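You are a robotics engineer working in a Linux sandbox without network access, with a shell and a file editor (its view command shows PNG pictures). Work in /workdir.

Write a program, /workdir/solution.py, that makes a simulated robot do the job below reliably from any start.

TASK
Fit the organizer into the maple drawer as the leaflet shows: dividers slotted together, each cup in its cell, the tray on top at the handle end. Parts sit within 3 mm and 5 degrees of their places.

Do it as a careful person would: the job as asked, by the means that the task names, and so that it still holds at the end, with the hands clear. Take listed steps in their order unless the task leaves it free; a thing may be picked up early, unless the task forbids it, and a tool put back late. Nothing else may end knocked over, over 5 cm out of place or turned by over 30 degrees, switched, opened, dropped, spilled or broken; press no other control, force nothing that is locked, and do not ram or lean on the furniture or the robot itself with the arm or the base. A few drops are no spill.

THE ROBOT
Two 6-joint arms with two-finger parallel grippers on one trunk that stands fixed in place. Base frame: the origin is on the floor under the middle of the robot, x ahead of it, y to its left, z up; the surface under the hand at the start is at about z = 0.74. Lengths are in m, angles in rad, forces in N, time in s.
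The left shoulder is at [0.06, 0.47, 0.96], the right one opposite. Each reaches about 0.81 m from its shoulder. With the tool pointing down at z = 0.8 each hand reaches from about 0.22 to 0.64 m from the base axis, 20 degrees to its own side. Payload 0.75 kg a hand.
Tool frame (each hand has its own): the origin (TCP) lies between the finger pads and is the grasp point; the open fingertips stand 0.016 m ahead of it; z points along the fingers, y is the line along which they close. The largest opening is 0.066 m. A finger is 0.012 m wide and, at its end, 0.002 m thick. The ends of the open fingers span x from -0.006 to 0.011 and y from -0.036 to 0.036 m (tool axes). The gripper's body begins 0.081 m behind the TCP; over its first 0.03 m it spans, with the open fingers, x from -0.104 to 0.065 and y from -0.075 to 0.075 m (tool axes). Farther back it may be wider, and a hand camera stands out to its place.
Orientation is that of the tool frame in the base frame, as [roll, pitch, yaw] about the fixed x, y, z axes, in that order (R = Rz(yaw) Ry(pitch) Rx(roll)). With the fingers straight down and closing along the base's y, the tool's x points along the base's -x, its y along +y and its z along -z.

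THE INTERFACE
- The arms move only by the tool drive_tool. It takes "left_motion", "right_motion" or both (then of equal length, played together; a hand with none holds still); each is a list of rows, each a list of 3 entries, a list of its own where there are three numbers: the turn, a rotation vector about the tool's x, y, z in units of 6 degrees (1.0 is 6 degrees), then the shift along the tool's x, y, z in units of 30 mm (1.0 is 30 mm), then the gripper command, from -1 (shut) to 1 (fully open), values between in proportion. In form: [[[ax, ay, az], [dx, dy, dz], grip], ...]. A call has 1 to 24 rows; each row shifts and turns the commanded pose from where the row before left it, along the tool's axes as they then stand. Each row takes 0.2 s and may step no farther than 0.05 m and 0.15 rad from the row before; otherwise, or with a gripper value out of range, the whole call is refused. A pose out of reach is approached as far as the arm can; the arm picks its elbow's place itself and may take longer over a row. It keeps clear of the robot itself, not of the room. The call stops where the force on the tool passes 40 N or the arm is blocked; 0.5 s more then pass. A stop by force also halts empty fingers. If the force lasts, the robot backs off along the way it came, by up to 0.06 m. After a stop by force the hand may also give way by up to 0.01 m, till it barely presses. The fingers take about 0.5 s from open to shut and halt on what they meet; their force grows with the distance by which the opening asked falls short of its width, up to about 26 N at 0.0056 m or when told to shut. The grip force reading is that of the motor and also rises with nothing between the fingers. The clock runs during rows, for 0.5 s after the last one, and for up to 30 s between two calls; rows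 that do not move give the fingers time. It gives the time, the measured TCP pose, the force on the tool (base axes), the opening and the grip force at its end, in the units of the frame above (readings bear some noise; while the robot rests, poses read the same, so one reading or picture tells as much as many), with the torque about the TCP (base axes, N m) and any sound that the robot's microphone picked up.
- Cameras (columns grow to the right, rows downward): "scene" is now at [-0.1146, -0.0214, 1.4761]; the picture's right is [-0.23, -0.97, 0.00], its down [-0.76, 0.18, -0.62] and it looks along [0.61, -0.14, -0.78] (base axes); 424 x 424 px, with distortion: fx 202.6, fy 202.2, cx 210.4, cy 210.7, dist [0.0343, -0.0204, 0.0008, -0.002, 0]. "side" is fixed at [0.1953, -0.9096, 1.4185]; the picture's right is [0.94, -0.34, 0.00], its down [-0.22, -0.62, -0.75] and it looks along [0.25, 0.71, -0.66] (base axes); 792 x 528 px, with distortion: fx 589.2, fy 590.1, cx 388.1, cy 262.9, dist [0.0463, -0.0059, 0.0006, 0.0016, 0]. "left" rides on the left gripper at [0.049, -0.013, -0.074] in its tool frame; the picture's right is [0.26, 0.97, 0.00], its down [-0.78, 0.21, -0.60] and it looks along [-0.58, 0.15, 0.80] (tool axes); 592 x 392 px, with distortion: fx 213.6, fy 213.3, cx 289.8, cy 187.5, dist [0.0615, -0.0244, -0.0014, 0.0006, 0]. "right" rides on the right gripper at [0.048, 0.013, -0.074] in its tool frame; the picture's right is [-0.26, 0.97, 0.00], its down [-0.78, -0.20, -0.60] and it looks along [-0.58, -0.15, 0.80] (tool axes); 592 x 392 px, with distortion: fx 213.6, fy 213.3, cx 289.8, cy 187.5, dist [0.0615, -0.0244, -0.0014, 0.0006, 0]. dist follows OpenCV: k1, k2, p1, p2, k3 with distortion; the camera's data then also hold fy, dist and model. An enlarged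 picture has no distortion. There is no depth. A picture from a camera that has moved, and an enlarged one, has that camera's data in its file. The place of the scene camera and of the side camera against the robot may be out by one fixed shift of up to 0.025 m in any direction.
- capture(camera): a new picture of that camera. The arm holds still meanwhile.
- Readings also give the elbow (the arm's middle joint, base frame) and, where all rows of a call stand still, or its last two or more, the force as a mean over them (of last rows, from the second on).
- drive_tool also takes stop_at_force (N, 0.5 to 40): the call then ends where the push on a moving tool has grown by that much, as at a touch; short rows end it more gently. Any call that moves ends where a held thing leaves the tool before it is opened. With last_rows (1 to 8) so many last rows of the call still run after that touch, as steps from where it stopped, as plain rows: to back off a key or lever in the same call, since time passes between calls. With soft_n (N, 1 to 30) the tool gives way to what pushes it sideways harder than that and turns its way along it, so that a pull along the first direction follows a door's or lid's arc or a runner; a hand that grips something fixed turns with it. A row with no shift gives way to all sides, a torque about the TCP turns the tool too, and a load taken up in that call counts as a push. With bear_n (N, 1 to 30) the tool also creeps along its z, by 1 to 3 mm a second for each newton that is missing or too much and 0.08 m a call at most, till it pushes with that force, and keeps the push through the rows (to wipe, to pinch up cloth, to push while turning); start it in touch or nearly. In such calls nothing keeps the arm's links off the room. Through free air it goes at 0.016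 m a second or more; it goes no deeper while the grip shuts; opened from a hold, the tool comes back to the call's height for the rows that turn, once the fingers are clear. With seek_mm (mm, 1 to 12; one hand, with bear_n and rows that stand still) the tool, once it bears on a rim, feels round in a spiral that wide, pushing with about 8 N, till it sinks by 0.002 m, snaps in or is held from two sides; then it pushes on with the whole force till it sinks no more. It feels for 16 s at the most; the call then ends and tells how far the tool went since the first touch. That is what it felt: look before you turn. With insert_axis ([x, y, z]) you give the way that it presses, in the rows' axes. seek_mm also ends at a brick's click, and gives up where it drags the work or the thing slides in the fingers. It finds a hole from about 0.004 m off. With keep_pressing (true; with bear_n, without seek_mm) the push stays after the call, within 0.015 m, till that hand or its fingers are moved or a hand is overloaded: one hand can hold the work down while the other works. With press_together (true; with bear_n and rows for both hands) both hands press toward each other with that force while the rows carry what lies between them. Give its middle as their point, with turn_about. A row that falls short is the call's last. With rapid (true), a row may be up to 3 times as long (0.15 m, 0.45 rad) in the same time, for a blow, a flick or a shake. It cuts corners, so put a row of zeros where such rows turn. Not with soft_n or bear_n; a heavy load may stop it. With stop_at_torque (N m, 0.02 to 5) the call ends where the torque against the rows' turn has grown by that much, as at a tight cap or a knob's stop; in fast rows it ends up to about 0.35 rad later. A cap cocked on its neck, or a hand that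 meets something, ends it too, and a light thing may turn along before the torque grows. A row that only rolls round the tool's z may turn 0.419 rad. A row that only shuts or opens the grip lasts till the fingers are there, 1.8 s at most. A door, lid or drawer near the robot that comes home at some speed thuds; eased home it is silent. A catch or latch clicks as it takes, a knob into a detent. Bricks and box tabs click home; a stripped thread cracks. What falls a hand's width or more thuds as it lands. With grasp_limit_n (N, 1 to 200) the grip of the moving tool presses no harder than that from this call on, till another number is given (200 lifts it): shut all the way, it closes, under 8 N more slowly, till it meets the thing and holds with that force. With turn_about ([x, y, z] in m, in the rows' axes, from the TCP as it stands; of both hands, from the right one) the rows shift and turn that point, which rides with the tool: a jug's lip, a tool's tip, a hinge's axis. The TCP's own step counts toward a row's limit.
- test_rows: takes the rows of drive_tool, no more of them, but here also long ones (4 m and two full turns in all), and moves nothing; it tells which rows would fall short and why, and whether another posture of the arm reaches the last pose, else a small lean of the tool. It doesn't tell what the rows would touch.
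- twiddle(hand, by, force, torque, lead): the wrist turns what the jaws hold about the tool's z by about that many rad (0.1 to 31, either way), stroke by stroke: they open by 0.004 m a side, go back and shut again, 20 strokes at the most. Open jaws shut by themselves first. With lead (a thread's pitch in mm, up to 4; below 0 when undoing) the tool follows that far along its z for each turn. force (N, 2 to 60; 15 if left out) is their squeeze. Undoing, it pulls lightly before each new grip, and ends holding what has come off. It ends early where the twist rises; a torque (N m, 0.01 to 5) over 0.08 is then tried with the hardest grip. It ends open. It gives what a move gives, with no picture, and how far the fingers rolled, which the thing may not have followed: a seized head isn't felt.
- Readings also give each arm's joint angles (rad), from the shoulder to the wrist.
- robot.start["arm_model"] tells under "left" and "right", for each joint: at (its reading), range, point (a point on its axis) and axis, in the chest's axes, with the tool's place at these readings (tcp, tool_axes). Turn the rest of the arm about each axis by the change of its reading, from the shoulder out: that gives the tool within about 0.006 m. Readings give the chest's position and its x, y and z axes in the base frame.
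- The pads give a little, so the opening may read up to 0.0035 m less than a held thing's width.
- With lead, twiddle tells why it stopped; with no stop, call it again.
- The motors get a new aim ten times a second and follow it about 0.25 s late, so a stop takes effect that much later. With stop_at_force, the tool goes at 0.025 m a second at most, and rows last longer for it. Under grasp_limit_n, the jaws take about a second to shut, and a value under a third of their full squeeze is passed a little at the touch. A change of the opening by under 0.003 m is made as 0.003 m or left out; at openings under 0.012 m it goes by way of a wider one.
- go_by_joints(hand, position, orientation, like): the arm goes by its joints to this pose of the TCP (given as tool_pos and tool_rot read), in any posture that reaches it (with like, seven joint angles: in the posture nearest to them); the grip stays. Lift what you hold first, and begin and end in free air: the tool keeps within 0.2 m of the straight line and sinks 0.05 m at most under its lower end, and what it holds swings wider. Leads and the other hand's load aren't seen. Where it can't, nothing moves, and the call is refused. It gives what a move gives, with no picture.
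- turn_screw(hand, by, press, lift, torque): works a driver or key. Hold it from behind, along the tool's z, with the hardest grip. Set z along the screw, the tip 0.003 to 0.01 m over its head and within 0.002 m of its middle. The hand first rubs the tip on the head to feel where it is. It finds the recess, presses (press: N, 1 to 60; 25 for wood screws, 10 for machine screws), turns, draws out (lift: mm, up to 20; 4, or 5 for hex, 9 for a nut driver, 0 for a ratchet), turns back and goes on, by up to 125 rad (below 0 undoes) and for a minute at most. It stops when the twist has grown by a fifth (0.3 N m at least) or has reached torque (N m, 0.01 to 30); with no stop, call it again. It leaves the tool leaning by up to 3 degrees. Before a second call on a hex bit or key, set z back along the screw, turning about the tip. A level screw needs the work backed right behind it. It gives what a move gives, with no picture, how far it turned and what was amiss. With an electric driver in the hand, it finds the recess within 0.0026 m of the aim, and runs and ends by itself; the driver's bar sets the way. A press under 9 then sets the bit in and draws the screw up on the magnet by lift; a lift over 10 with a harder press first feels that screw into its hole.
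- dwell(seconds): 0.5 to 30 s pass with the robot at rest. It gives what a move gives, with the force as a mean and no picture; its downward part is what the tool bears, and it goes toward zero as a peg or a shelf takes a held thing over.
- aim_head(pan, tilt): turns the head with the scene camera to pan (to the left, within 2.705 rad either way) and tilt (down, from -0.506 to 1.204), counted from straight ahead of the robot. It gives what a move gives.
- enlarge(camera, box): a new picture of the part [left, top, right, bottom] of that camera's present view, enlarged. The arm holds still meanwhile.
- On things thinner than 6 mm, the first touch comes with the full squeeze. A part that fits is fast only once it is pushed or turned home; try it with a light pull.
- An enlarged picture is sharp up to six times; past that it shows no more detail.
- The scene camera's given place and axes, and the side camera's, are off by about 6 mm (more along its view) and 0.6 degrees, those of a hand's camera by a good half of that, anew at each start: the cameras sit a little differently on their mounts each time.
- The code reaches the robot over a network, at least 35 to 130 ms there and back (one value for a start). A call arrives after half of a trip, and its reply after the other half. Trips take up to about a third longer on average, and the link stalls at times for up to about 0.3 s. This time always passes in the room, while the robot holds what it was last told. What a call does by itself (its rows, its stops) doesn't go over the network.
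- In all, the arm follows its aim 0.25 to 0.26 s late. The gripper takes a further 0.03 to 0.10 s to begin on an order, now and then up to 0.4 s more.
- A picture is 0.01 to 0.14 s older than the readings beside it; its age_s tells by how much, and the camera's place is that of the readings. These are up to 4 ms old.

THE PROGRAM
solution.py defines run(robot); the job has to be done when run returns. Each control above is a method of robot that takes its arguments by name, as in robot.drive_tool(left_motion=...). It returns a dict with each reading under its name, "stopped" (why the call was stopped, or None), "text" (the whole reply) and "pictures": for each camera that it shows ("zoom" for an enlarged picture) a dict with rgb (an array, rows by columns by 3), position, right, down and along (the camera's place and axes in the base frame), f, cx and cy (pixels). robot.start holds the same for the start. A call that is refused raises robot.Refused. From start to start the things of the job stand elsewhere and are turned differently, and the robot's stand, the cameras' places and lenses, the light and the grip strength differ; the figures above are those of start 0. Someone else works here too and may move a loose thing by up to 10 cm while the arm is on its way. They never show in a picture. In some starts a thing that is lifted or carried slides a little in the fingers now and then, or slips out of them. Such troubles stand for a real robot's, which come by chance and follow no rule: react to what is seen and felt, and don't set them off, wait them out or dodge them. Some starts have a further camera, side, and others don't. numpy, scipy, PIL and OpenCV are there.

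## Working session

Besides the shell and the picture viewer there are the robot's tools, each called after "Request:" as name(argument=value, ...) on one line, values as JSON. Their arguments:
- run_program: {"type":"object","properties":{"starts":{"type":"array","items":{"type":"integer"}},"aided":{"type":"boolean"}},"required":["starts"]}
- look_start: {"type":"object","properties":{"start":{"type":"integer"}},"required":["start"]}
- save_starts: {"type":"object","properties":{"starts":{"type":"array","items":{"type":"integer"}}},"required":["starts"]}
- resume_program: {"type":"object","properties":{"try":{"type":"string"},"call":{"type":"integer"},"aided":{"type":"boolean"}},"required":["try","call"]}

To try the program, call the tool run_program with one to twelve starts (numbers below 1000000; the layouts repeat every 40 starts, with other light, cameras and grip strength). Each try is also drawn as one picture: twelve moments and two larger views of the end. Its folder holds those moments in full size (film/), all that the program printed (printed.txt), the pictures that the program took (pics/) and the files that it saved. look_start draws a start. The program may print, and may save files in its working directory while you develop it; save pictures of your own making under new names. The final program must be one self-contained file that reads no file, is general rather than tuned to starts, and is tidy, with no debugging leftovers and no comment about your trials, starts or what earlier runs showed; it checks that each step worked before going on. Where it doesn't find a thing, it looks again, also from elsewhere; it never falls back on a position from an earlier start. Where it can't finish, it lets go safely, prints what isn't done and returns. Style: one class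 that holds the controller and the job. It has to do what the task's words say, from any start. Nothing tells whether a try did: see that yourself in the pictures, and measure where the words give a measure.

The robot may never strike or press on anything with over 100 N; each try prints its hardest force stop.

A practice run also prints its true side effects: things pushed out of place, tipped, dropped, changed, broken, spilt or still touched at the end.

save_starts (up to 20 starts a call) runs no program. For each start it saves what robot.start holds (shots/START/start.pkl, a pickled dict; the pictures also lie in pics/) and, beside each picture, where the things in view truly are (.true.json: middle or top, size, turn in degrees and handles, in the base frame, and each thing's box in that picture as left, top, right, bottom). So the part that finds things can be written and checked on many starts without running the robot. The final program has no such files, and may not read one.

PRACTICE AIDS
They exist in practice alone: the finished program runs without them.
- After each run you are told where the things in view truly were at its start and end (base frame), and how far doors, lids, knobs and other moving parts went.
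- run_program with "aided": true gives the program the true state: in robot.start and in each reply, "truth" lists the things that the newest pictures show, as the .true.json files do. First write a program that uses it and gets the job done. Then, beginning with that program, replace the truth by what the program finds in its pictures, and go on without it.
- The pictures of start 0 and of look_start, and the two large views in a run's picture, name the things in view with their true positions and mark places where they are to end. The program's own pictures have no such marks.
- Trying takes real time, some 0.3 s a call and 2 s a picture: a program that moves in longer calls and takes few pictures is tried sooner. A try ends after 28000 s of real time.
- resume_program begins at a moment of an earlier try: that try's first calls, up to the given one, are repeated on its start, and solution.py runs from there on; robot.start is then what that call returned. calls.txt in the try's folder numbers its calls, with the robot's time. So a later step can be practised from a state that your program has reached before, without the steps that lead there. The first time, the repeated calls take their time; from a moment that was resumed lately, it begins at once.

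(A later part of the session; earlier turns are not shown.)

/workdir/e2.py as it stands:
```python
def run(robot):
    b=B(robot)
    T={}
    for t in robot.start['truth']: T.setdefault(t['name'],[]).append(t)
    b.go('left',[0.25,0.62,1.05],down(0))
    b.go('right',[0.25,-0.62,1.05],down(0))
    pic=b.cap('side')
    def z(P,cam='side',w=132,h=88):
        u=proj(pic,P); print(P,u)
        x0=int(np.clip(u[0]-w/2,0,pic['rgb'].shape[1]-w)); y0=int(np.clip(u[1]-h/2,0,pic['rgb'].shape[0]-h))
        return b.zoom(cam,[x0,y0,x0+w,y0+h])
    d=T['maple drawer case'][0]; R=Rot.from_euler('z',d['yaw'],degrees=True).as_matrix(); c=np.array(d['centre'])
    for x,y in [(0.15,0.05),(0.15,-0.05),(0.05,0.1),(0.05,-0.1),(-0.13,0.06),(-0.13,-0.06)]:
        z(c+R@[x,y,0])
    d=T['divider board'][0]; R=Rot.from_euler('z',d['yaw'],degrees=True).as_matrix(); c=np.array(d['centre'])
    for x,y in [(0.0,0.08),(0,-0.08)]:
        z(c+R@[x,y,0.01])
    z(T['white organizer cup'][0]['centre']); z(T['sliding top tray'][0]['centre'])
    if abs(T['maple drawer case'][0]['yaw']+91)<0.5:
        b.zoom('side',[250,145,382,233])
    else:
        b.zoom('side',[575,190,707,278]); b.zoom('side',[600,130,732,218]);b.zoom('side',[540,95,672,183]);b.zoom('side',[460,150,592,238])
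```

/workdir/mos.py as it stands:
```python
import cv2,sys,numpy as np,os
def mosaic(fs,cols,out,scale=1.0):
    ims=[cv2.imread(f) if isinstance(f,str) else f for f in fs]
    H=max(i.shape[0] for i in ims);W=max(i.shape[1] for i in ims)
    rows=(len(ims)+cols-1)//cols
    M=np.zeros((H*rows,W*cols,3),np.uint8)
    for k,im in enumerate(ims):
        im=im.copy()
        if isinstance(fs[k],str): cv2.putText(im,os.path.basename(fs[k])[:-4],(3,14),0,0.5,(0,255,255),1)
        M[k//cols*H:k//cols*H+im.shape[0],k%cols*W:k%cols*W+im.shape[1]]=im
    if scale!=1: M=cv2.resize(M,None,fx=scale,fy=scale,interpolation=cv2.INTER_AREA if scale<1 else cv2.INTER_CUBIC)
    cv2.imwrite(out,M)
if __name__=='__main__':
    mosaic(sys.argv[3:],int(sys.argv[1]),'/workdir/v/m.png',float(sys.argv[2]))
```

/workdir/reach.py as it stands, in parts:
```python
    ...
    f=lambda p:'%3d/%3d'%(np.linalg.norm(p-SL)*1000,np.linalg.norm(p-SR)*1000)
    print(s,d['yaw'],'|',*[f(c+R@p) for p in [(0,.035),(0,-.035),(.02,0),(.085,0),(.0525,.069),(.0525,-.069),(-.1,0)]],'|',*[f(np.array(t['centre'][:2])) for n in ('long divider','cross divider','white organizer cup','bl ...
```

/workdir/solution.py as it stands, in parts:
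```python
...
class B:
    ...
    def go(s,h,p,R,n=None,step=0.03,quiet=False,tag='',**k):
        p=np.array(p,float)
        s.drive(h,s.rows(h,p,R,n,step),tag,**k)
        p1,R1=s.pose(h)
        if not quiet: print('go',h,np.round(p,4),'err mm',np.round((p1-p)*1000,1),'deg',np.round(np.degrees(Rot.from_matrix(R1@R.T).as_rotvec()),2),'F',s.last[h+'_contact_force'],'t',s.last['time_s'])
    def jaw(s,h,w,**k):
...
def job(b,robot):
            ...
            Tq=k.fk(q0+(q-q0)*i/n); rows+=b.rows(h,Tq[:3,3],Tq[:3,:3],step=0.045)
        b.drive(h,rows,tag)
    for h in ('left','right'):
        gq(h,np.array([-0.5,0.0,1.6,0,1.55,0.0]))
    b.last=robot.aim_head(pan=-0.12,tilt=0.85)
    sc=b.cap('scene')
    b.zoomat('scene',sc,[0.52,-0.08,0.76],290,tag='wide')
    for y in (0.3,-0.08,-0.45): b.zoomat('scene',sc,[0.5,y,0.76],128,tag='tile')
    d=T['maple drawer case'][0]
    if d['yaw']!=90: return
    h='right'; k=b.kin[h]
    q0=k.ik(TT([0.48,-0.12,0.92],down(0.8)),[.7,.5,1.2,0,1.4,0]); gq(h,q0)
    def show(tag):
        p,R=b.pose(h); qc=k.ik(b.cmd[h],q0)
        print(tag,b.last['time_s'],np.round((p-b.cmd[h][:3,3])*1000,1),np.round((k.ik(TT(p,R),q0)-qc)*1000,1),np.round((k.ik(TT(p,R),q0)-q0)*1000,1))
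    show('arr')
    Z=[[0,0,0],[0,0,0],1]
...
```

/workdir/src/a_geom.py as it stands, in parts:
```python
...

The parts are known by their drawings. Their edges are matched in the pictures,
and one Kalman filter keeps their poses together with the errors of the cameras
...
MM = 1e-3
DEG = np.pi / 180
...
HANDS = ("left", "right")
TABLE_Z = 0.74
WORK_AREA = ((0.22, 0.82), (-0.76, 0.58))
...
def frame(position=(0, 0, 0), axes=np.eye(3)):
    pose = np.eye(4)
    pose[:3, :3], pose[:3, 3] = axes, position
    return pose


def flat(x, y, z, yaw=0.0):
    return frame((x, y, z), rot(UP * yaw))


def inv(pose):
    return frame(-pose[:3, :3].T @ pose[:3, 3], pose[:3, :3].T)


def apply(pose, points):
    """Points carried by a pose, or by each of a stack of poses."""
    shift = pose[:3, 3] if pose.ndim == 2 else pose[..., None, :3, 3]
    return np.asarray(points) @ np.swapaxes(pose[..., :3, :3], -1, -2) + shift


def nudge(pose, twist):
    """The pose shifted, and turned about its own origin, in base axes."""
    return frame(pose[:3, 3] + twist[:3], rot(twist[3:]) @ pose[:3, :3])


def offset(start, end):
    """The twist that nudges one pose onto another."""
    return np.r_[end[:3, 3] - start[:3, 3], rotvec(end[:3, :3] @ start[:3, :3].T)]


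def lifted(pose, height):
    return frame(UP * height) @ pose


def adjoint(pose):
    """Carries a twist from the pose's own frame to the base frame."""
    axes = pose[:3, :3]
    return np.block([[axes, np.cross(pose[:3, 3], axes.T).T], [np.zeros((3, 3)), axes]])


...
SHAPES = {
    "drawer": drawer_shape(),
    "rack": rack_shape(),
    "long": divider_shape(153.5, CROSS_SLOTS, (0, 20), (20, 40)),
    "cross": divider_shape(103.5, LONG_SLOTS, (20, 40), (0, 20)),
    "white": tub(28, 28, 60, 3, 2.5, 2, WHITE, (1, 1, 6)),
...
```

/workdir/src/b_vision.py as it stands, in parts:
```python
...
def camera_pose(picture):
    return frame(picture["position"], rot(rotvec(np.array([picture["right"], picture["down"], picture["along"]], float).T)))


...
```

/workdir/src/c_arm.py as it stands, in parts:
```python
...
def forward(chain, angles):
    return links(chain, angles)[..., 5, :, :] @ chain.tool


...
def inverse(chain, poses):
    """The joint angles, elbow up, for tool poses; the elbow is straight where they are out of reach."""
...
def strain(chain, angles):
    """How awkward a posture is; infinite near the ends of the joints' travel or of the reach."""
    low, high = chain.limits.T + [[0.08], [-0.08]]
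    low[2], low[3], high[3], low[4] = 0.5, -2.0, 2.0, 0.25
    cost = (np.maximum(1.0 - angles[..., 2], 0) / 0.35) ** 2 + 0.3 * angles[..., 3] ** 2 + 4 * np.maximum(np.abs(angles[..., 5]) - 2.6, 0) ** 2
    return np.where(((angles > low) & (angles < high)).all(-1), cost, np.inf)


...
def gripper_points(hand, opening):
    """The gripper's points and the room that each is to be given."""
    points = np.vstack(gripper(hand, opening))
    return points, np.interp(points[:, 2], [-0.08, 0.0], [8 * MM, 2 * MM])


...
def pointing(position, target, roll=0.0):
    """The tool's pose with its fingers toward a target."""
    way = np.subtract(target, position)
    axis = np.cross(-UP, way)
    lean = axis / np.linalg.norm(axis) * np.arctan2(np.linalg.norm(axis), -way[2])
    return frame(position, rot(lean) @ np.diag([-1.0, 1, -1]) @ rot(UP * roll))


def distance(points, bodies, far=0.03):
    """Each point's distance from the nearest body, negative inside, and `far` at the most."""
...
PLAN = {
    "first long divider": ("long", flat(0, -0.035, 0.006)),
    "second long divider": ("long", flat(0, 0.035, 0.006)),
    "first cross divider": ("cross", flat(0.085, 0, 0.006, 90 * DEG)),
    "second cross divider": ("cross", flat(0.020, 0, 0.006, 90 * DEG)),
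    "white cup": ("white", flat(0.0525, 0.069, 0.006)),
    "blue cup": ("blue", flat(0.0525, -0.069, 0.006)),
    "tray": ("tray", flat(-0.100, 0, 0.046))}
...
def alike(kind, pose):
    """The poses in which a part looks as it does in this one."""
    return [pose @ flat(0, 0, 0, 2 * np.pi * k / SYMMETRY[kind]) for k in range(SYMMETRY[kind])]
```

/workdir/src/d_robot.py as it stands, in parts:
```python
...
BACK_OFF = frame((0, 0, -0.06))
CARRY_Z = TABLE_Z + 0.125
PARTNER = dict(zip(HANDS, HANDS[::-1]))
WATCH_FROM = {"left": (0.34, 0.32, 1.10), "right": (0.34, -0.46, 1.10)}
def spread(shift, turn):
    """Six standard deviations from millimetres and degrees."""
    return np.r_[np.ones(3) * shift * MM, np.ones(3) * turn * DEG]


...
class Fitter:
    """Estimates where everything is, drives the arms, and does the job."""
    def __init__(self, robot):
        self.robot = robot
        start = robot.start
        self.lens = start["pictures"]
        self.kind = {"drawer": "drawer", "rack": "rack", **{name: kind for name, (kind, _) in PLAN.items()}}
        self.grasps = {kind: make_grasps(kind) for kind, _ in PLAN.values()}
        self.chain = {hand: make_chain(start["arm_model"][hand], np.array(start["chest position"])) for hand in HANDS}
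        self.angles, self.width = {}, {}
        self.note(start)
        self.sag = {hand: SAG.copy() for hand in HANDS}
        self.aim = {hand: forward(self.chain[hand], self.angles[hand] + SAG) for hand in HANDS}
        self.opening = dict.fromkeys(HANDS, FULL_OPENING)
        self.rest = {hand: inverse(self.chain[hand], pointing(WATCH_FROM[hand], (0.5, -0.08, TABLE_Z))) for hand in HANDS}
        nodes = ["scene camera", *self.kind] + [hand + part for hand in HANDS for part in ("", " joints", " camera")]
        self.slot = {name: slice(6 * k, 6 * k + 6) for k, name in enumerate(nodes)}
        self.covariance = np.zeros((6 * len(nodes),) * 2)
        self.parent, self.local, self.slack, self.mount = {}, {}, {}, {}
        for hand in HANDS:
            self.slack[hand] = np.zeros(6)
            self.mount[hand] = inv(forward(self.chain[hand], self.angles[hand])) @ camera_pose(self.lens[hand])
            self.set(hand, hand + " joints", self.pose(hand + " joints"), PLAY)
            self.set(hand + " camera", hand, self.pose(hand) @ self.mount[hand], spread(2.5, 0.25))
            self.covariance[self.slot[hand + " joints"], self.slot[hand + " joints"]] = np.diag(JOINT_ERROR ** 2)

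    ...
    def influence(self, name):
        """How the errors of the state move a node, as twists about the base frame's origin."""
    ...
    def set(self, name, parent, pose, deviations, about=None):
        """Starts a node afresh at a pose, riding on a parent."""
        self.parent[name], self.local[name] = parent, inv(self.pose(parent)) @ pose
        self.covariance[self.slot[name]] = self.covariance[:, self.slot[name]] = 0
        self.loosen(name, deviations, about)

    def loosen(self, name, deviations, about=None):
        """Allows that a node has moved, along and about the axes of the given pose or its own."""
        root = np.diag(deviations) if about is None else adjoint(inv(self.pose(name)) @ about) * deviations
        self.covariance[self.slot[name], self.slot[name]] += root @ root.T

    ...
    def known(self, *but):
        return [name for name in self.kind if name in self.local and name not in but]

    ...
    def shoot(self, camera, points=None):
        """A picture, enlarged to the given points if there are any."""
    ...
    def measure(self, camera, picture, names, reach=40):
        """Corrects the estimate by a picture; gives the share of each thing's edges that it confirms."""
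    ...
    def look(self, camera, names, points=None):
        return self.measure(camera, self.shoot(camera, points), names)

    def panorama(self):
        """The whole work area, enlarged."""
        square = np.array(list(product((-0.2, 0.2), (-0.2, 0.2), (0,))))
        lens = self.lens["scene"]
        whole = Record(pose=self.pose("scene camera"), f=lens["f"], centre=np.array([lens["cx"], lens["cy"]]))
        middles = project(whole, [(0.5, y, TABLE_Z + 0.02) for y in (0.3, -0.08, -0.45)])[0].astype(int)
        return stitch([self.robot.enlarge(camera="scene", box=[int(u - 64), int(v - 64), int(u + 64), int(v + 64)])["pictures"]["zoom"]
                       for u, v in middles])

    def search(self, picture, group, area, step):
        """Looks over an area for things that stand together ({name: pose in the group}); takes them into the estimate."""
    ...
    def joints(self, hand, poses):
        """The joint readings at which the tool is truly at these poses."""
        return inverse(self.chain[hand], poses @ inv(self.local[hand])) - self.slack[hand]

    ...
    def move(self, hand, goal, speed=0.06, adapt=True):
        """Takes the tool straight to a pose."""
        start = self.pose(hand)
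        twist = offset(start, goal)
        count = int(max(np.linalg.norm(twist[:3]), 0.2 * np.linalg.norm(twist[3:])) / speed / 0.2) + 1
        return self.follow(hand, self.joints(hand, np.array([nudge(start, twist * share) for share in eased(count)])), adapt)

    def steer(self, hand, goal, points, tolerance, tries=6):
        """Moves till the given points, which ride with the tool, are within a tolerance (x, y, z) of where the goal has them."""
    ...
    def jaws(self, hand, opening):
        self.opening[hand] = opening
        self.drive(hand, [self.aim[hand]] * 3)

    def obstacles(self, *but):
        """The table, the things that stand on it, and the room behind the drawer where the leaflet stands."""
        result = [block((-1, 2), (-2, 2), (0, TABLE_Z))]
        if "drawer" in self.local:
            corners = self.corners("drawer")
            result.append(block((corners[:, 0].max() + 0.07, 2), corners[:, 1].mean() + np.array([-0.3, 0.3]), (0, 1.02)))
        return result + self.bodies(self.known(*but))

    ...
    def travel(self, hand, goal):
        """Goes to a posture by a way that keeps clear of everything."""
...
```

```bash
cd /workdir && cat > src/e_job.py <<'E'

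    # ------------------------------------------------------------ finding the things

    def survey(self):
        """Finds the drawer, the rack with the dividers, the cups and the tray."""
        picture = self.panorama()
        if "drawer" not in self.local:
            pose = self.search(picture, {"drawer": np.eye(4)}, ((0.3, 0.7), (-0.35, 0.2)), 3)
            if pose is None:
                return
            self.local["scene camera"] = lifted(self.local["scene camera"], TABLE_Z - pose[2, 3])
            self.set("drawer", None, level(pose), spread([30, 30, 0.3], [0.05, 0.05, 5]))
            self.measure("scene", picture, ["drawer"], 4)
        if "rack" not in self.local:
            group = {"rack": np.eye(4), **{name: flat(0, slot * MM, 6 * MM) for name, slot in zip(PLAN, (21, 63, -63, -21))}}
            pose = self.search(picture, group, ((0.3, 0.7), (0.0, 0.55)), 3)
            if pose is not None:
                self.set("rack", None, level(pose), spread([20, 20, 0.3], [0.05, 0.05, 5]))
                for name in list(group)[1:]:
                    self.set(name, "rack", level(pose) @ group[name], spread([2, 0.4, 0.2], [1.2, 0.1, 0.3]))
                self.measure("scene", picture, list(group), 4)
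        for name in ("blue cup", "white cup", "tray"):
            if name not in self.local:
                pose = self.search(picture, {name: flat(0, 0, 3 * MM)}, WORK_AREA, 4 if name == "tray" else 10)
                if pose is not None:
                    self.set(name, None, pose, spread([10, 10, 3], 5))
                    self.look("scene", [name], self.corners(name))

    def calibrate(self, hand):
        """Looks at the drawer from several postures, which shows the errors of the joints and of the camera."""
        side = 1 if hand == "left" else -1
        centre = self.pose("drawer")[:3, 3]
        self.look(hand, ["drawer"], self.corners("drawer") * 2 - centre)
        for x, y, z, roll in ((0.34, 0.28, 1.04, 1.7), (0.50, 0.22, 1.04, 0.0), (0.45, 0.04, 1.0, 0.9), (0.32, 0.05, 1.0, -2.0)):
            posture = self.joints(hand, pointing((x, side * y - 0.06, z), centre))
            posture[5] = -side * roll
            if np.isfinite(strain(self.chain[hand], posture)):
                self.travel(hand, posture)
                self.look(hand, ["drawer"])
        self.travel(hand, self.rest[hand])

    # ------------------------------------------------------------ planning

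    def rate(self, name, hand, pose):
        """What each grasp would cost this hand with the part at this pose."""
        grasps = self.grasps[self.kind[name]]
        tools = pose @ grasps.pose
        stops = np.array([tools, tools @ BACK_OFF, lifted(tools, CARRY_Z - pose[2, 3])])
        cost = strain(self.chain[hand], self.joints(hand, stops)).mean(0)
        for opening in set(grasps.opening):
            chosen = np.isfinite(cost) & (grasps.opening == opening)
            points, room = gripper_points(hand, opening)
            gap = (distance(apply(tools[chosen], points), self.obstacles(name), 0.014) - room).min(1)
            cost[chosen] += np.where(gap > 0, (np.maximum(6 * MM - gap, 0) / (4 * MM)) ** 2, np.inf)
        return cost

    def meeting(self, name, holds):
        """The easiest pose in the air at which both hands can hold the part ({hand: tool in the part's frame})."""
        left, right = (apply(holds[hand] @ inv(self.chain[hand].tool), self.chain[hand].points[4]) for hand in HANDS)
        across = Rotation.align_vectors([[0, 1, 0]], [left - right])[0].as_matrix()
        turns = Rotation.from_euler("yxz", list(product(range(0, 360, 15), (-20, 0, 20), (-40, -20, 0, 20, 40))), degrees=True)
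        poses = np.array([frame(-turn @ (left + right) / 2, turn) for turn in turns.as_matrix() @ across])
        places = np.array([frame(place) for place in product((0.3, 0.38), (-0.08, 0, 0.08), (1.05, 1.12, 1.19))])
        poses = (places[:, None] @ poses).reshape(-1, 4, 4)
        corners = apply(poses, SHAPES[self.kind[name]].corners)
        poses = poses[(corners[..., 2].min(1) > CARRY_Z + 0.03) & (corners[..., 0].max(1) < 0.58)]
        cost = 5 * (poses[:, 2, 3] - CARRY_Z)
        for hand, hold in holds.items():
            cost += strain(self.chain[hand], self.joints(hand, np.array([poses @ hold, poses @ hold @ BACK_OFF]))).mean(0)
            cost += 1 + (poses @ hold)[:, 2, 2]
        return (cost.min(), poses[cost.argmin()]) if len(cost) else (np.inf, None)

    def plan(self, name):
        """Chooses the grasp, or the two grasps of a hand-over, that take a part to its place."""
        kind, place = PLAN[name]
        grasps, places = self.grasps[kind], alike(kind, place)
        picks = {hand: self.rate(name, hand, self.pose(name)) for hand in HANDS}
        best = Record(cost=np.inf)
        for hand, giver in PARTNER.items():
            puts = np.array([self.rate(name, hand, self.pose("drawer") @ place) for place in places])
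            own = puts.min(0) + grasps.cost
            for k in np.argsort(own + picks[hand])[:1]:
                if own[k] + picks[hand][k] < best.cost:
                    best = Record(cost=own[k] + picks[hand][k], holds={hand: k}, place=places[puts[:, k].argmin()])
            theirs = picks[giver] + 0.5 * grasps.cost + HAND_OVER_COST
            firsts = np.argsort(theirs)[:400]
            clouds = np.array([apply(grasps.pose[j], gripper_points(giver, grasps.opening[j])[0][::3]) for j in firsts])
            pairs = []
            for k in np.argsort(own)[:30]:
                if own[k] + theirs.min() < best.cost:
                    tree = cKDTree(apply(grasps.pose[k], gripper_points(hand, grasps.opening[k])[0]))
                    gap = tree.query(clouds, distance_upper_bound=0.05)[0].min(1)
                    cost = own[k] + theirs[firsts] + np.where(gap > 0.02, (np.maximum(0.04 - gap, 0) / 0.015) ** 2, np.inf)
                    pairs += [(cost[j], firsts[j], k) for j in np.argsort(cost)[:3]]
            for cost, j, k in sorted(pairs)[:12]:
                if cost < best.cost:
                    more, pose = self.meeting(name, {giver: grasps.pose[j], hand: grasps.pose[k]})
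                    if cost + 0.5 * more < best.cost:
                        best = Record(cost=cost + 0.5 * more, holds={giver: j, hand: k}, place=places[puts[:, k].argmin()], meeting=pose)
        if not np.isfinite(best.cost):
            raise RuntimeError("no way to carry it")
        return best

    # ------------------------------------------------------------ handling

    def neighbours(self, name):
        """The things that a part stands in or with."""
        parent = self.parent[name]
        return [other for other in self.known(name) if parent is not None and parent in (other, self.parent[other])]

    def grasp(self, name, hand, index):
        """Closes a hand on a part, wherever that is."""
        grasps = self.grasps[self.kind[name]]
        hold, names = grasps.pose[index], [name] + self.neighbours(name)
        self.jaws(hand, grasps.opening[index])
        self.travel(hand, self.joints(hand, self.pose(name) @ hold @ BACK_OFF))
        for back, tolerance in ((0.03, 2 * MM), (0.0, 1.3 * MM)):
            if self.look(hand, names).get(name, 0) < CONFIRMED:
                raise RuntimeError("it isn't where it was")
            goal = self.pose(name) @ hold @ frame((0, 0, -back))
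            self.steer(hand, goal, apply(self.pose(hand), FINGERTIP[None]), tolerance * np.array([1, 1, 2]))
        self.jaws(hand, 0.0)
        if abs(self.width[hand] - grasps.width[index]) > 4 * MM:
            raise RuntimeError("the fingers didn't close on it")
        # The fingers bring the part to their middle and square it up.
        seen = offset(np.eye(4), inv(self.pose(hand)) @ self.pose(name) @ hold) * [1, 0, 1, 0, 1, 0]
        pose = self.pose(hand) @ nudge(np.eye(4), seen) @ inv(hold)
        self.set(name, hand, pose, spread([1, 0.4, 1], [1, 1.5, 0.7]), self.pose(hand) @ frame(FINGERTIP))

    def hand_over(self, name, plan):
        (giver, first), (hand, second) = plan.holds.items()
        grasps = self.grasps[self.kind[name]]
        self.travel(giver, self.joints(giver, plan.meeting @ inv(self.local[name])))
        self.watch(name, [])
        self.grasp(name, hand, second)
        self.jaws(giver, grasps.opening[first])
        self.move(giver, self.pose(giver) @ BACK_OFF)
        self.travel(giver, self.rest[giver])

    def watch(self, name, others):
        """Measures how a part lies in the hand, with the cameras that see it from outside."""
        hand = self.parent[name]
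        self.loosen(name, spread([1.5, 0.1, 1.5], [0.2, 2, 0.2]), self.pose(hand) @ frame(FINGERTIP))
        shares = [self.look(camera, [name] + others, self.corners(name, *others)).get(name, 0) for camera in ("scene", PARTNER[hand])]
        if max(shares) < CONFIRMED:
            raise RuntimeError("it isn't seen in the hand")

    def put(self, name, place):
        """Lowers a held part into its place, stopping to look above the drawer's walls and above the liner."""
        hand = self.parent[name]

        def tool(height):
            return self.pose("drawer") @ lifted(place, height - place[2, 3]) @ inv(self.local[name])

        self.travel(hand, self.joints(hand, tool(CARRY_Z - TABLE_Z)))
        self.watch(name, ["drawer"])
        self.look(hand, [name, "drawer"])
        for height in (0.079, 0.055):
            if height > place[2, 3] + 0.015:
                self.steer(hand, tool(height), self.corners(name), spread([1.2, 1.2, 4], 0)[:3])
                self.watch(name, ["drawer"])
                self.steer(hand, tool(height), self.corners(name), spread([0.7, 0.7, 4], 0)[:3], 10)
        self.move(hand, tool(place[2, 3]), 0.03, adapt=False)
        self.watch(name, ["drawer"])
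        pose = self.pose(name)
        self.jaws(hand, self.release)
        self.set(name, "drawer", self.pose("drawer") @ place, spread(2, 1.5))
        self.move(hand, self.pose(hand) @ BACK_OFF)
        self.travel(hand, self.rest[hand])

    def error(self, name):
        """How far a part is from its place: metres and radians."""
        kind, place = PLAN[name]
        twists = [offset(self.pose("drawer") @ pose, self.pose(name)) for pose in alike(kind, place)]
        return min(((np.linalg.norm(twist[:3]), np.linalg.norm(twist[3:])) for twist in twists), key=lambda pair: pair[1])

    def install(self, name):
        plan = self.plan(name)
        hand, index = next(iter(plan.holds.items()))
        self.grasp(name, hand, index)
        self.move(hand, lifted(self.pose(hand), CARRY_Z - self.corners(name)[:, 2].min()))
        if len(plan.holds) > 1:
            self.hand_over(name, plan)
        self.release = self.grasps[self.kind[name]].opening[list(plan.holds.values())[-1]]
        self.put(name, plan.place)
        for camera in ("scene", *HANDS):
            self.look(camera, [name, "drawer"], self.corners("drawer"))
        print(name, np.array(self.error(name)) / [MM, DEG])

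    def work(self):
        for hand in HANDS:
            self.travel(hand, self.rest[hand])
        self.robot.aim_head(pan=-0.12, tilt=0.85)
        self.set("scene camera", None, camera_pose(self.shoot("scene")), spread(15, 0.5))
        self.survey()
        for hand in HANDS:
            self.calibrate(hand)
        for name in PLAN:
            self.install(name)


def run(robot):
    Fitter(robot).work()
E
python - <<'E'
s=open('/workdir/src/a_geom.py').read()
s=s.replace('''def inv(pose):''','''def level(pose):
    """The nearest pose that lies flat on the table."""
    return flat(*pose[:2, 3], TABLE_Z, np.arctan2(pose[1, 0], pose[0, 0]))


def inv(pose):''')
open('/workdir/src/a_geom.py','w').write(s)
s=open('/workdir/src/d_robot.py').read()
s=s.replace('''PARTNER =''','''HAND_OVER_COST = 3.0
PARTNER =''')
s=s.replace('''        square = np.array(list(product((-0.2, 0.2), (-0.2, 0.2), (0,))))
''','')
open('/workdir/src/d_robot.py','w').write(s)
E
cat > src/z_dev.py <<'E'


# ======================= development only
import pickle, time, traceback, sys, os
np.set_printoptions(suppress=True, linewidth=220, precision=2)
_LOG = open('dev.txt', 'w')
_STATE = Record(calls=0, truth=None, n=0, t=0)
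def dlog(*a):
    print(f'[{_STATE.calls}]', *a, file=_LOG, flush=True)
class _Rec:
    def __init__(s, robot):
        s._r = robot; s.start = robot.start; s.Refused = robot.Refused; s.log = []
    def __getattr__(s, name):
        def call(**k):
            r = getattr(s._r, name)(**k); _STATE.calls += 1
            if r.get('truth'): _STATE.truth = r['truth']
            _STATE.t = r.get('time_s', _STATE.t); _STATE.reply = r
            s.log.append((name, k, {a: (b if a != 'pictures' else {c: {d: e for d, e in p.items() if d != 'rgb'} for c, p in b.items()}) for a, b in r.items()}))
            if r.get('stopped') or 'reach' in r.get('text', '') or 'short' in r.get('text', ''): dlog('REPLY', name, r.get('stopped'), '|', r['text'][:260].replace('\n', ' '))
            return r
        return call
_KIND = {'maple drawer case': 'drawer', 'long divider': 'long', 'cross divider': 'cross', 'blue organizer cup': 'blue', 'white organizer cup': 'white', 'sliding top tray': 'tray', 'divider board': 'rack'}
def _wrap(name, after=None, before=None):
    old = getattr(Fitter, name)
    def new(self, *a, **k):
        t0 = time.time(); pre = before(self, *a, **k) if before else None
        r = old(self, *a, **k)
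        if after: after(self, r, time.time() - t0, pre, *a, **k)
        return r
    setattr(Fitter, name, new)
def _tw(t): return str(np.round(t / spread(1, 1), 1))
def _short(n): return ''.join(w[0] for w in n.split()) if ' ' in n else n
_fit = fit
def fit(view, targets, others, covariance, *a, **k):
    r = _fit(view, targets, others, covariance, *a, **k); _STATE.fit = view, r; _STATE.fits.append(r)
    return r
_STATE.fits = []
def _draw(v, r, fn):
    scale = 2 if v.rgb.shape[1] < 700 else 1
    im = cv2.resize(v.rgb[..., ::-1], None, fx=scale, fy=scale, interpolation=cv2.INTER_CUBIC)
    m = cv2.resize(v.free.astype(np.uint8), None, fx=scale, fy=scale, interpolation=cv2.INTER_NEAREST)
    cv2.drawContours(im, cv2.findContours(m, cv2.RETR_LIST, cv2.CHAIN_APPROX_SIMPLE)[0], -1, (255, 128, 0), 1)
    if r is not None:
        for u, n, g in zip(r.edges.pixel, r.edges.normal, r.good):
            t = n[::-1] * [1, -1]; a = (u + .5 - 2 * t) * scale - .5; b = (u + .5 + 2 * t) * scale - .5
            cv2.line(im, tuple((a * 16).astype(int).tolist()), tuple((b * 16).astype(int).tolist()), (0, 255, 0) if g else (0, 0, 255), 1, cv2.LINE_AA, 4)
    cv2.imwrite(fn, im, [cv2.IMWRITE_JPEG_QUALITY, 85])
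def _rel(self, n):
    if n in PLAN and 'drawer' in self.local and n in self.local:
        k, p = PLAN[n]; A = inv(self.pose('drawer')) @ self.pose(n)
        t = min((offset(np.eye(4), inv(q) @ A) for q in alike(k, p)), key=lambda t: np.linalg.norm(t[3:]))
        if np.abs(t[:2]).max() < .03:
            J = adjoint(inv(self.pose(n))) @ (self.influence(n) - self.influence('drawer'))
            return ' rel ' + _tw(t) + ' sd ' + str(np.round(np.sqrt(np.diag(J @ self.covariance @ J.T)) / spread(1, 1), 2))
    return ''
def _m0(self, camera, picture, names, *a, **k):
    _STATE.fits = []; return inv(self.pose(camera + ' camera')) @ self.pose(names[0])
def _m1(self, r, dt, pre, camera, picture, names, *a, **k):
    v, f = _STATE.fit
    if f is None or len(r) and min(r.values()) < CONFIRMED: f = _STATE.fits[0]
    _draw(v, f, f'fit{_STATE.calls:03d}_{camera}.jpg')
    post = inv(self.pose(camera + ' camera')) @ self.pose(names[0]) if names[0] in self.local else pre
    dlog(f'  look {camera} {dt:.1f}s x{len(_STATE.fits)}', ' '.join(f'{_short(n)}:{s:.2f}' for n, s in r.items()), 'n', None if f is None else f.count, 'inn', _tw(offset(np.eye(4), inv(pre) @ post)), _rel(self, names[0]))
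_wrap('measure', _m1, _m0)
def _s1(self, r, dt, pre, picture, group, *a, **k):
    dlog(f'search {list(group)[0]} {dt:.1f}s', None if r is None else np.round(r[:3, 3], 3), [None if f is None else (round(f.good.mean(), 2), round(f.score)) for f in _STATE.fits])
_wrap('search', _s1, lambda *a, **k: _STATE.fits.clear())
def _f1(self, r, dt, pre, hand, postures, *a, **k):
    c = self.chain[hand]; e = offset(forward(c, postures[-1]), forward(c, self.angles[hand]))
    dlog(f'    mv {hand[0]} n{len(postures)} d{np.linalg.norm(forward(c, postures[-1])[:3, 3] - forward(c, pre)[:3, 3]) * 1e3:.1f} err', np.round(e[:3] * 1e3, 1), 'q', np.round((self.angles[hand] - postures[-1]) * 1e3, 1), 'w', self.width[hand], 'F', _STATE.reply.get(hand + '_contact_force'))
    _STATE.moves.append((hand, pre, postures[-1], self.angles[hand], inverse(c, self.aim[hand]), len(postures), _STATE.calls))
_STATE.moves = []
_wrap('follow', _f1, lambda self, hand, *a, **k: self.angles[hand].copy())
def _g(self, name, k):
    g = self.grasps[self.kind[name]]; T = g.pose[k]
    return f'tip {np.round(apply(T, FINGERTIP) * 1e3)} z {np.round(T[:3, 2], 2)} x {np.round(T[:3, 0], 1)} w {g.width[k] * 1e3:.0f}'
_wrap('plan', lambda self, r, dt, pre, name, *a, **k: dlog(f'PLAN {name} {dt:.1f}s cost {r.cost:.1f}', {h: _g(self, name, k) for h, k in r.holds.items()}, np.round(r.meeting[:3, 3], 2) if len(r.holds) > 1 else ''))
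for _n in ('grasp', 'hand_over', 'put', 'calibrate', 'press', 'locate'):
    if hasattr(Fitter, _n): _wrap(_n, None, lambda self, *a, _n=_n, **k: dlog(_n.upper(), [x for x in a if isinstance(x, str)], f't={_STATE.t}'))
_wrap('calibrate', lambda self, r, dt, pre, hand: dlog('  slack', np.round(self.slack[hand] * 1e3), 'mount', _tw(offset(self.mount[hand], self.local[hand + ' camera']))))
_wrap('jaws', lambda self, r, dt, pre, hand, o: dlog('    jaws', hand, o, self.width[hand]))
_wrap('travel', lambda self, r, dt, pre, hand, goal: dlog(f'    travel {hand} {dt:.1f}s', np.round(goal, 2)))
def run(robot):
    rec = _Rec(robot); t0 = time.time(); c0 = time.process_time()
    f = Fitter(rec)
    try: f.work()
    except Exception:
        dlog(traceback.format_exc()); print(traceback.format_exc()[-600:])
    finally:
        print('real', round(time.time() - t0), 'cpu', round(time.process_time() - c0), 'calls', _STATE.calls, 'sim', _STATE.t)
        pickle.dump(dict(log=rec.log, moves=_STATE.moves, start={a: (b if a != 'pictures' else {c: {d: e for d, e in p.items() if d != 'rgb'} for c, p in b.items()}) for a, b in robot.start.items()}), open('log.pkl', 'wb'))
E
cat > build.sh <<'E'
#!/bin/bash
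# build.sh [final]
cd /workdir
if [ "$1" = final ]; then cat src/[a-y]_*.py > solution.py; else cat src/[a-z]_*.py > solution.py; fi
python -m py_compile solution.py && wc -l solution.py
E
chmod +x build.sh; ./build.sh
cat > dev/lib.py <<'E'
import sys,json,glob,pickle,time,os
sys.path.insert(0,'/workdir')
from mos import mosaic
open('/tmp/sol_lib.py','w').write(''.join(open(_f).read() for _f in sorted(glob.glob('/workdir/src/[a-y]_*.py'))))
exec(compile(open('/tmp/sol_lib.py').read(),'/tmp/sol_lib.py','exec'))
np.set_printoptions(suppress=True,linewidth=200,precision=3)
def load(fn):
    p=json.load(open(fn[:-4]+'.json')); p['rgb']=cv2.imread(fn)[...,::-1].copy(); return p
KIND={'maple drawer case':'drawer','long divider':'long','cross divider':'cross','blue organizer cup':'blue','white organizer cup':'white','sliding top tray':'tray','divider board':'rack'}
def tposes(things):
    out=[]
    for t in things:
        k=KIND.get(t['name'])
        if not k: continue
        y=np.radians(t['yaw']+(90 if k=='rack' else 0)); T=flat(*t['centre'][:2],t['centre'][2]-t['size'][2]/2,y)
        if k=='drawer': T=T@frame([.0275,0,0])
        out.append((k,T))
    return out
def truth(s):
    T={}
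    for f in glob.glob(f'/workdir/shots/{s%40}/pics/*.true.json'):
        for t in json.load(open(f))['things']: T[(t['name'],tuple(t['centre']))]=t
    o=tposes([T[k] for k in sorted(T)])
    if not any(k=='rack' for k,_ in o):
        d=[T for k,T in o if k in('long','cross')]; R=d[0].copy(); R[:3,3]=np.mean([T[:3,3] for T in d],0); R[2,3]=.74; o.append(('rack',R))
    return o
def draw(v,r,scale=2):
    im=cv2.resize(v.rgb[...,::-1],None,fx=scale,fy=scale,interpolation=cv2.INTER_CUBIC)
    m=cv2.resize(v.free.astype(np.uint8),None,fx=scale,fy=scale,interpolation=cv2.INTER_NEAREST)
    cs,_=cv2.findContours(m,cv2.RETR_LIST,cv2.CHAIN_APPROX_SIMPLE); cv2.drawContours(im,cs,-1,(255,128,0),1)
    if r is not None:
      for u,n,g in zip(r.edges.pixel,r.edges.normal,r.good):
        t=n[::-1]*[1,-1]; a=(u+.5-2*t)*scale-.5;b=(u+.5+2*t)*scale-.5
        cv2.line(im,tuple((a*16).astype(int).tolist()),tuple((b*16).astype(int).tolist()),(0,255,0) if g else (0,0,255),1,cv2.LINE_AA,4)
    return im
def staged(s):
    """A Fitter with the true layout of a start, arms at rest."""
    st=pickle.load(open(f'/workdir/shots/{s}/start.pkl','rb')); f=Fitter(Record(start=st)); t=dict(truth(s))
    for h in HANDS: f.angles[h]=f.rest[h].copy()
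    for n in ('drawer','rack'): f.set(n,None,t[n],spread(1,1))
    for n,slot in zip(PLAN,(21,63,-63,-21)): f.set(n,'rack',t['rack']@flat(0,slot*MM,.006),spread(1,1))
    for n in ('white cup','blue cup','tray'): f.set(n,None,t[f.kind[n]],spread(1,1))
    return f
def gdesc(f,name,k):
    g=f.grasps[f.kind[name]]; T=g.pose[k]; p=apply(T,FINGERTIP)*1e3
    return f'({p[0]:.0f},{p[1]:.0f} l{np.degrees(np.arcsin(T[0,2]+T[1,2])):.0f} w{g.width[k]*1e3:.0f})'
E
cd dev && cat > t16.py <<'E'
from lib import *
for s in map(int,sys.argv[1:]):
    f=staged(s); t0=time.time(); out=[]
    for n in PLAN:
        try:
            p=f.plan(n); out.append(f'{p.cost:.1f}:'+'>'.join(h[0]+gdesc(f,n,k) for h,k in p.holds.items()))
        except RuntimeError: out.append('NONE')
        f.set(n,'drawer',f.pose('drawer')@PLAN[n][1],spread(1,1))
    print(s,f'{time.time()-t0:.0f}s',' '.join(out),flush=True)
E
python t16.py 0 2 4 14 28 37
```

```text
1213 solution.py
0 24s 5.4:l(-90,0 l30 w6)>r(10,0 l-5 w6) 4.7:l(-40,0 l40 w6)>r(10,0 l-10 w6) 4.4:l(-90,0 l30 w6)>r(0,0 l-10 w6) 4.4:l(-90,0 l30 w6)>r(0,0 l-5 w6) 1.0:r(0,0 l0 w55) 1.7:r(0,-26 l5 w3) 0.3:r(0,0 l0 w56)
2 14s 4.6:l(-50,0 l20 w6)>r(30,0 l-20 w6) 5.6:l(-20,0 l20 w6)>r(50,0 l-30 w6) 4.5:l(-90,0 l25 w6)>r(0,0 l-15 w6) 4.4:l(-50,0 l20 w6)>r(50,0 l-15 w6) 3.4:r(26,0 l25 w3) 3.3:r(0,26 l-25 w3) 5.1:r(0,-20 l25 w56)>l(-26,40 l-25 w4)
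4 16s 0.3:l(-10,0 l15 w6) 1.4:l(-10,0 l30 w6) 4.5:l(-90,0 l25 w6)>r(0,0 l-10 w6) 3.0:l(50,0 l-25 w6) 1.4:r(0,0 l-5 w55) 1.0:r(0,0 l0 w55) 1.1:r(26,-20 l20 w4)
14 10s 1.8:l(-50,0 l20 w6) 0.3:l(-10,0 l15 w6) NONE 1.1:l(-50,0 l20 w6) NONE NONE 1.1:r(-26,20 l-20 w4)
28 19s 5.1:l(-90,0 l20 w6)>r(10,0 l-10 w6) 5.1:l(-50,0 l35 w6)>r(10,0 l-10 w6) 4.5:l(-90,0 l25 w6)>r(0,0 l-10 w6) 4.5:l(-90,0 l25 w6)>r(0,0 l-10 w6) 1.0:r(0,0 l0 w55) 1.4:r(26,0 l0 w3) 0.3:r(0,0 l0 w56)
37 22s 5.1:l(-90,0 l20 w6)>r(10,0 l-10 w6) 5.1:l(-50,0 l35 w6)>r(10,0 l-10 w6) 1.1:l(-50,0 l20 w6) 4.5:l(-90,0 l25 w6)>r(0,0 l-10 w6) 1.0:r(0,0 l0 w55) 1.0:r(0,0 l0 w55) 0.4:r(0,20 l0 w56)
```

Request:
run_program(starts=[4], aided=true)

```text
start 4: the program ran to its end; ended at 399 s after 221 calls; force stops 0; side effects: none; picture: runs/011_start4/film.png
truly, at the start (base frame, m): maple drawer case middle [0.432, -0.019, 0.79], turned -90.0 degrees; long divider middle [0.414, 0.359, 0.766], turned 4.0 degrees; cross divider middle [0.42, 0.275, 0.766], turned 4.0 degrees; long divider middle [0.417, 0.317, 0.766], turned 4.0 degrees; cross divider middle [0.422, 0.233, 0.766], turned 4.0 degrees; blue organizer cup middle [0.529, -0.296, 0.776], turned 99.0 degrees; white organizer cup middle [0.319, -0.347, 0.776], turned 20.0 degrees; sliding top tray middle [0.477, -0.437, 0.757], turned 140.0 degrees; divider board middle [0.418, 0.296, 0.75], turned -86.0 degrees; cup board middle [0.414, -0.384, 0.743], turned -86.0 degrees
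truly, at the end (base frame, m): maple drawer case middle [0.432, -0.02, 0.79], turned -90.0 degrees; long divider middle [0.467, -0.047, 0.768], turned -90.0 degrees; cross divider middle [0.432, -0.067, 0.768], turned 0.0 degrees; long divider middle [0.397, -0.047, 0.768], turned -90.0 degrees; cross divider middle [0.432, -0.132, 0.768], turned 0.0 degrees; blue organizer cup middle [0.529, -0.296, 0.776], turned 99.0 degrees; white organizer cup middle [0.319, -0.347, 0.776], turned 20.0 degrees; sliding top tray middle [0.477, -0.437, 0.757], turned 140.0 degrees; divider board middle [0.418, 0.296, 0.75], turned -86.0 degrees; cup board middle [0.414, -0.384, 0.743], turned -86.0 degrees
first long divider [1.64 1.05]
second long divider [0. 0.]
first cross divider [0.5  0.43]
second cross divider [3.24 0.48]
Traceback (most recent call last):
  File "solution.py", line 1208, in run
    try: f.work()
         ~~~~~~^^
  File "solution.py", line 1118, in work
    self.install(name)
    ~~~~~~~~~~~~^^^^^^
  File "solution.py", line 1097, in install
    plan = self.plan(name)
  File "solution.py", line 1149, in new
    r = old(self, *a, **k)
  File "solution.py", line 1020, in plan
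    raise RuntimeError("no way to carry it")
RuntimeError: no way to carry it

real 644 cpu 64 calls 221 sim 398.1
```

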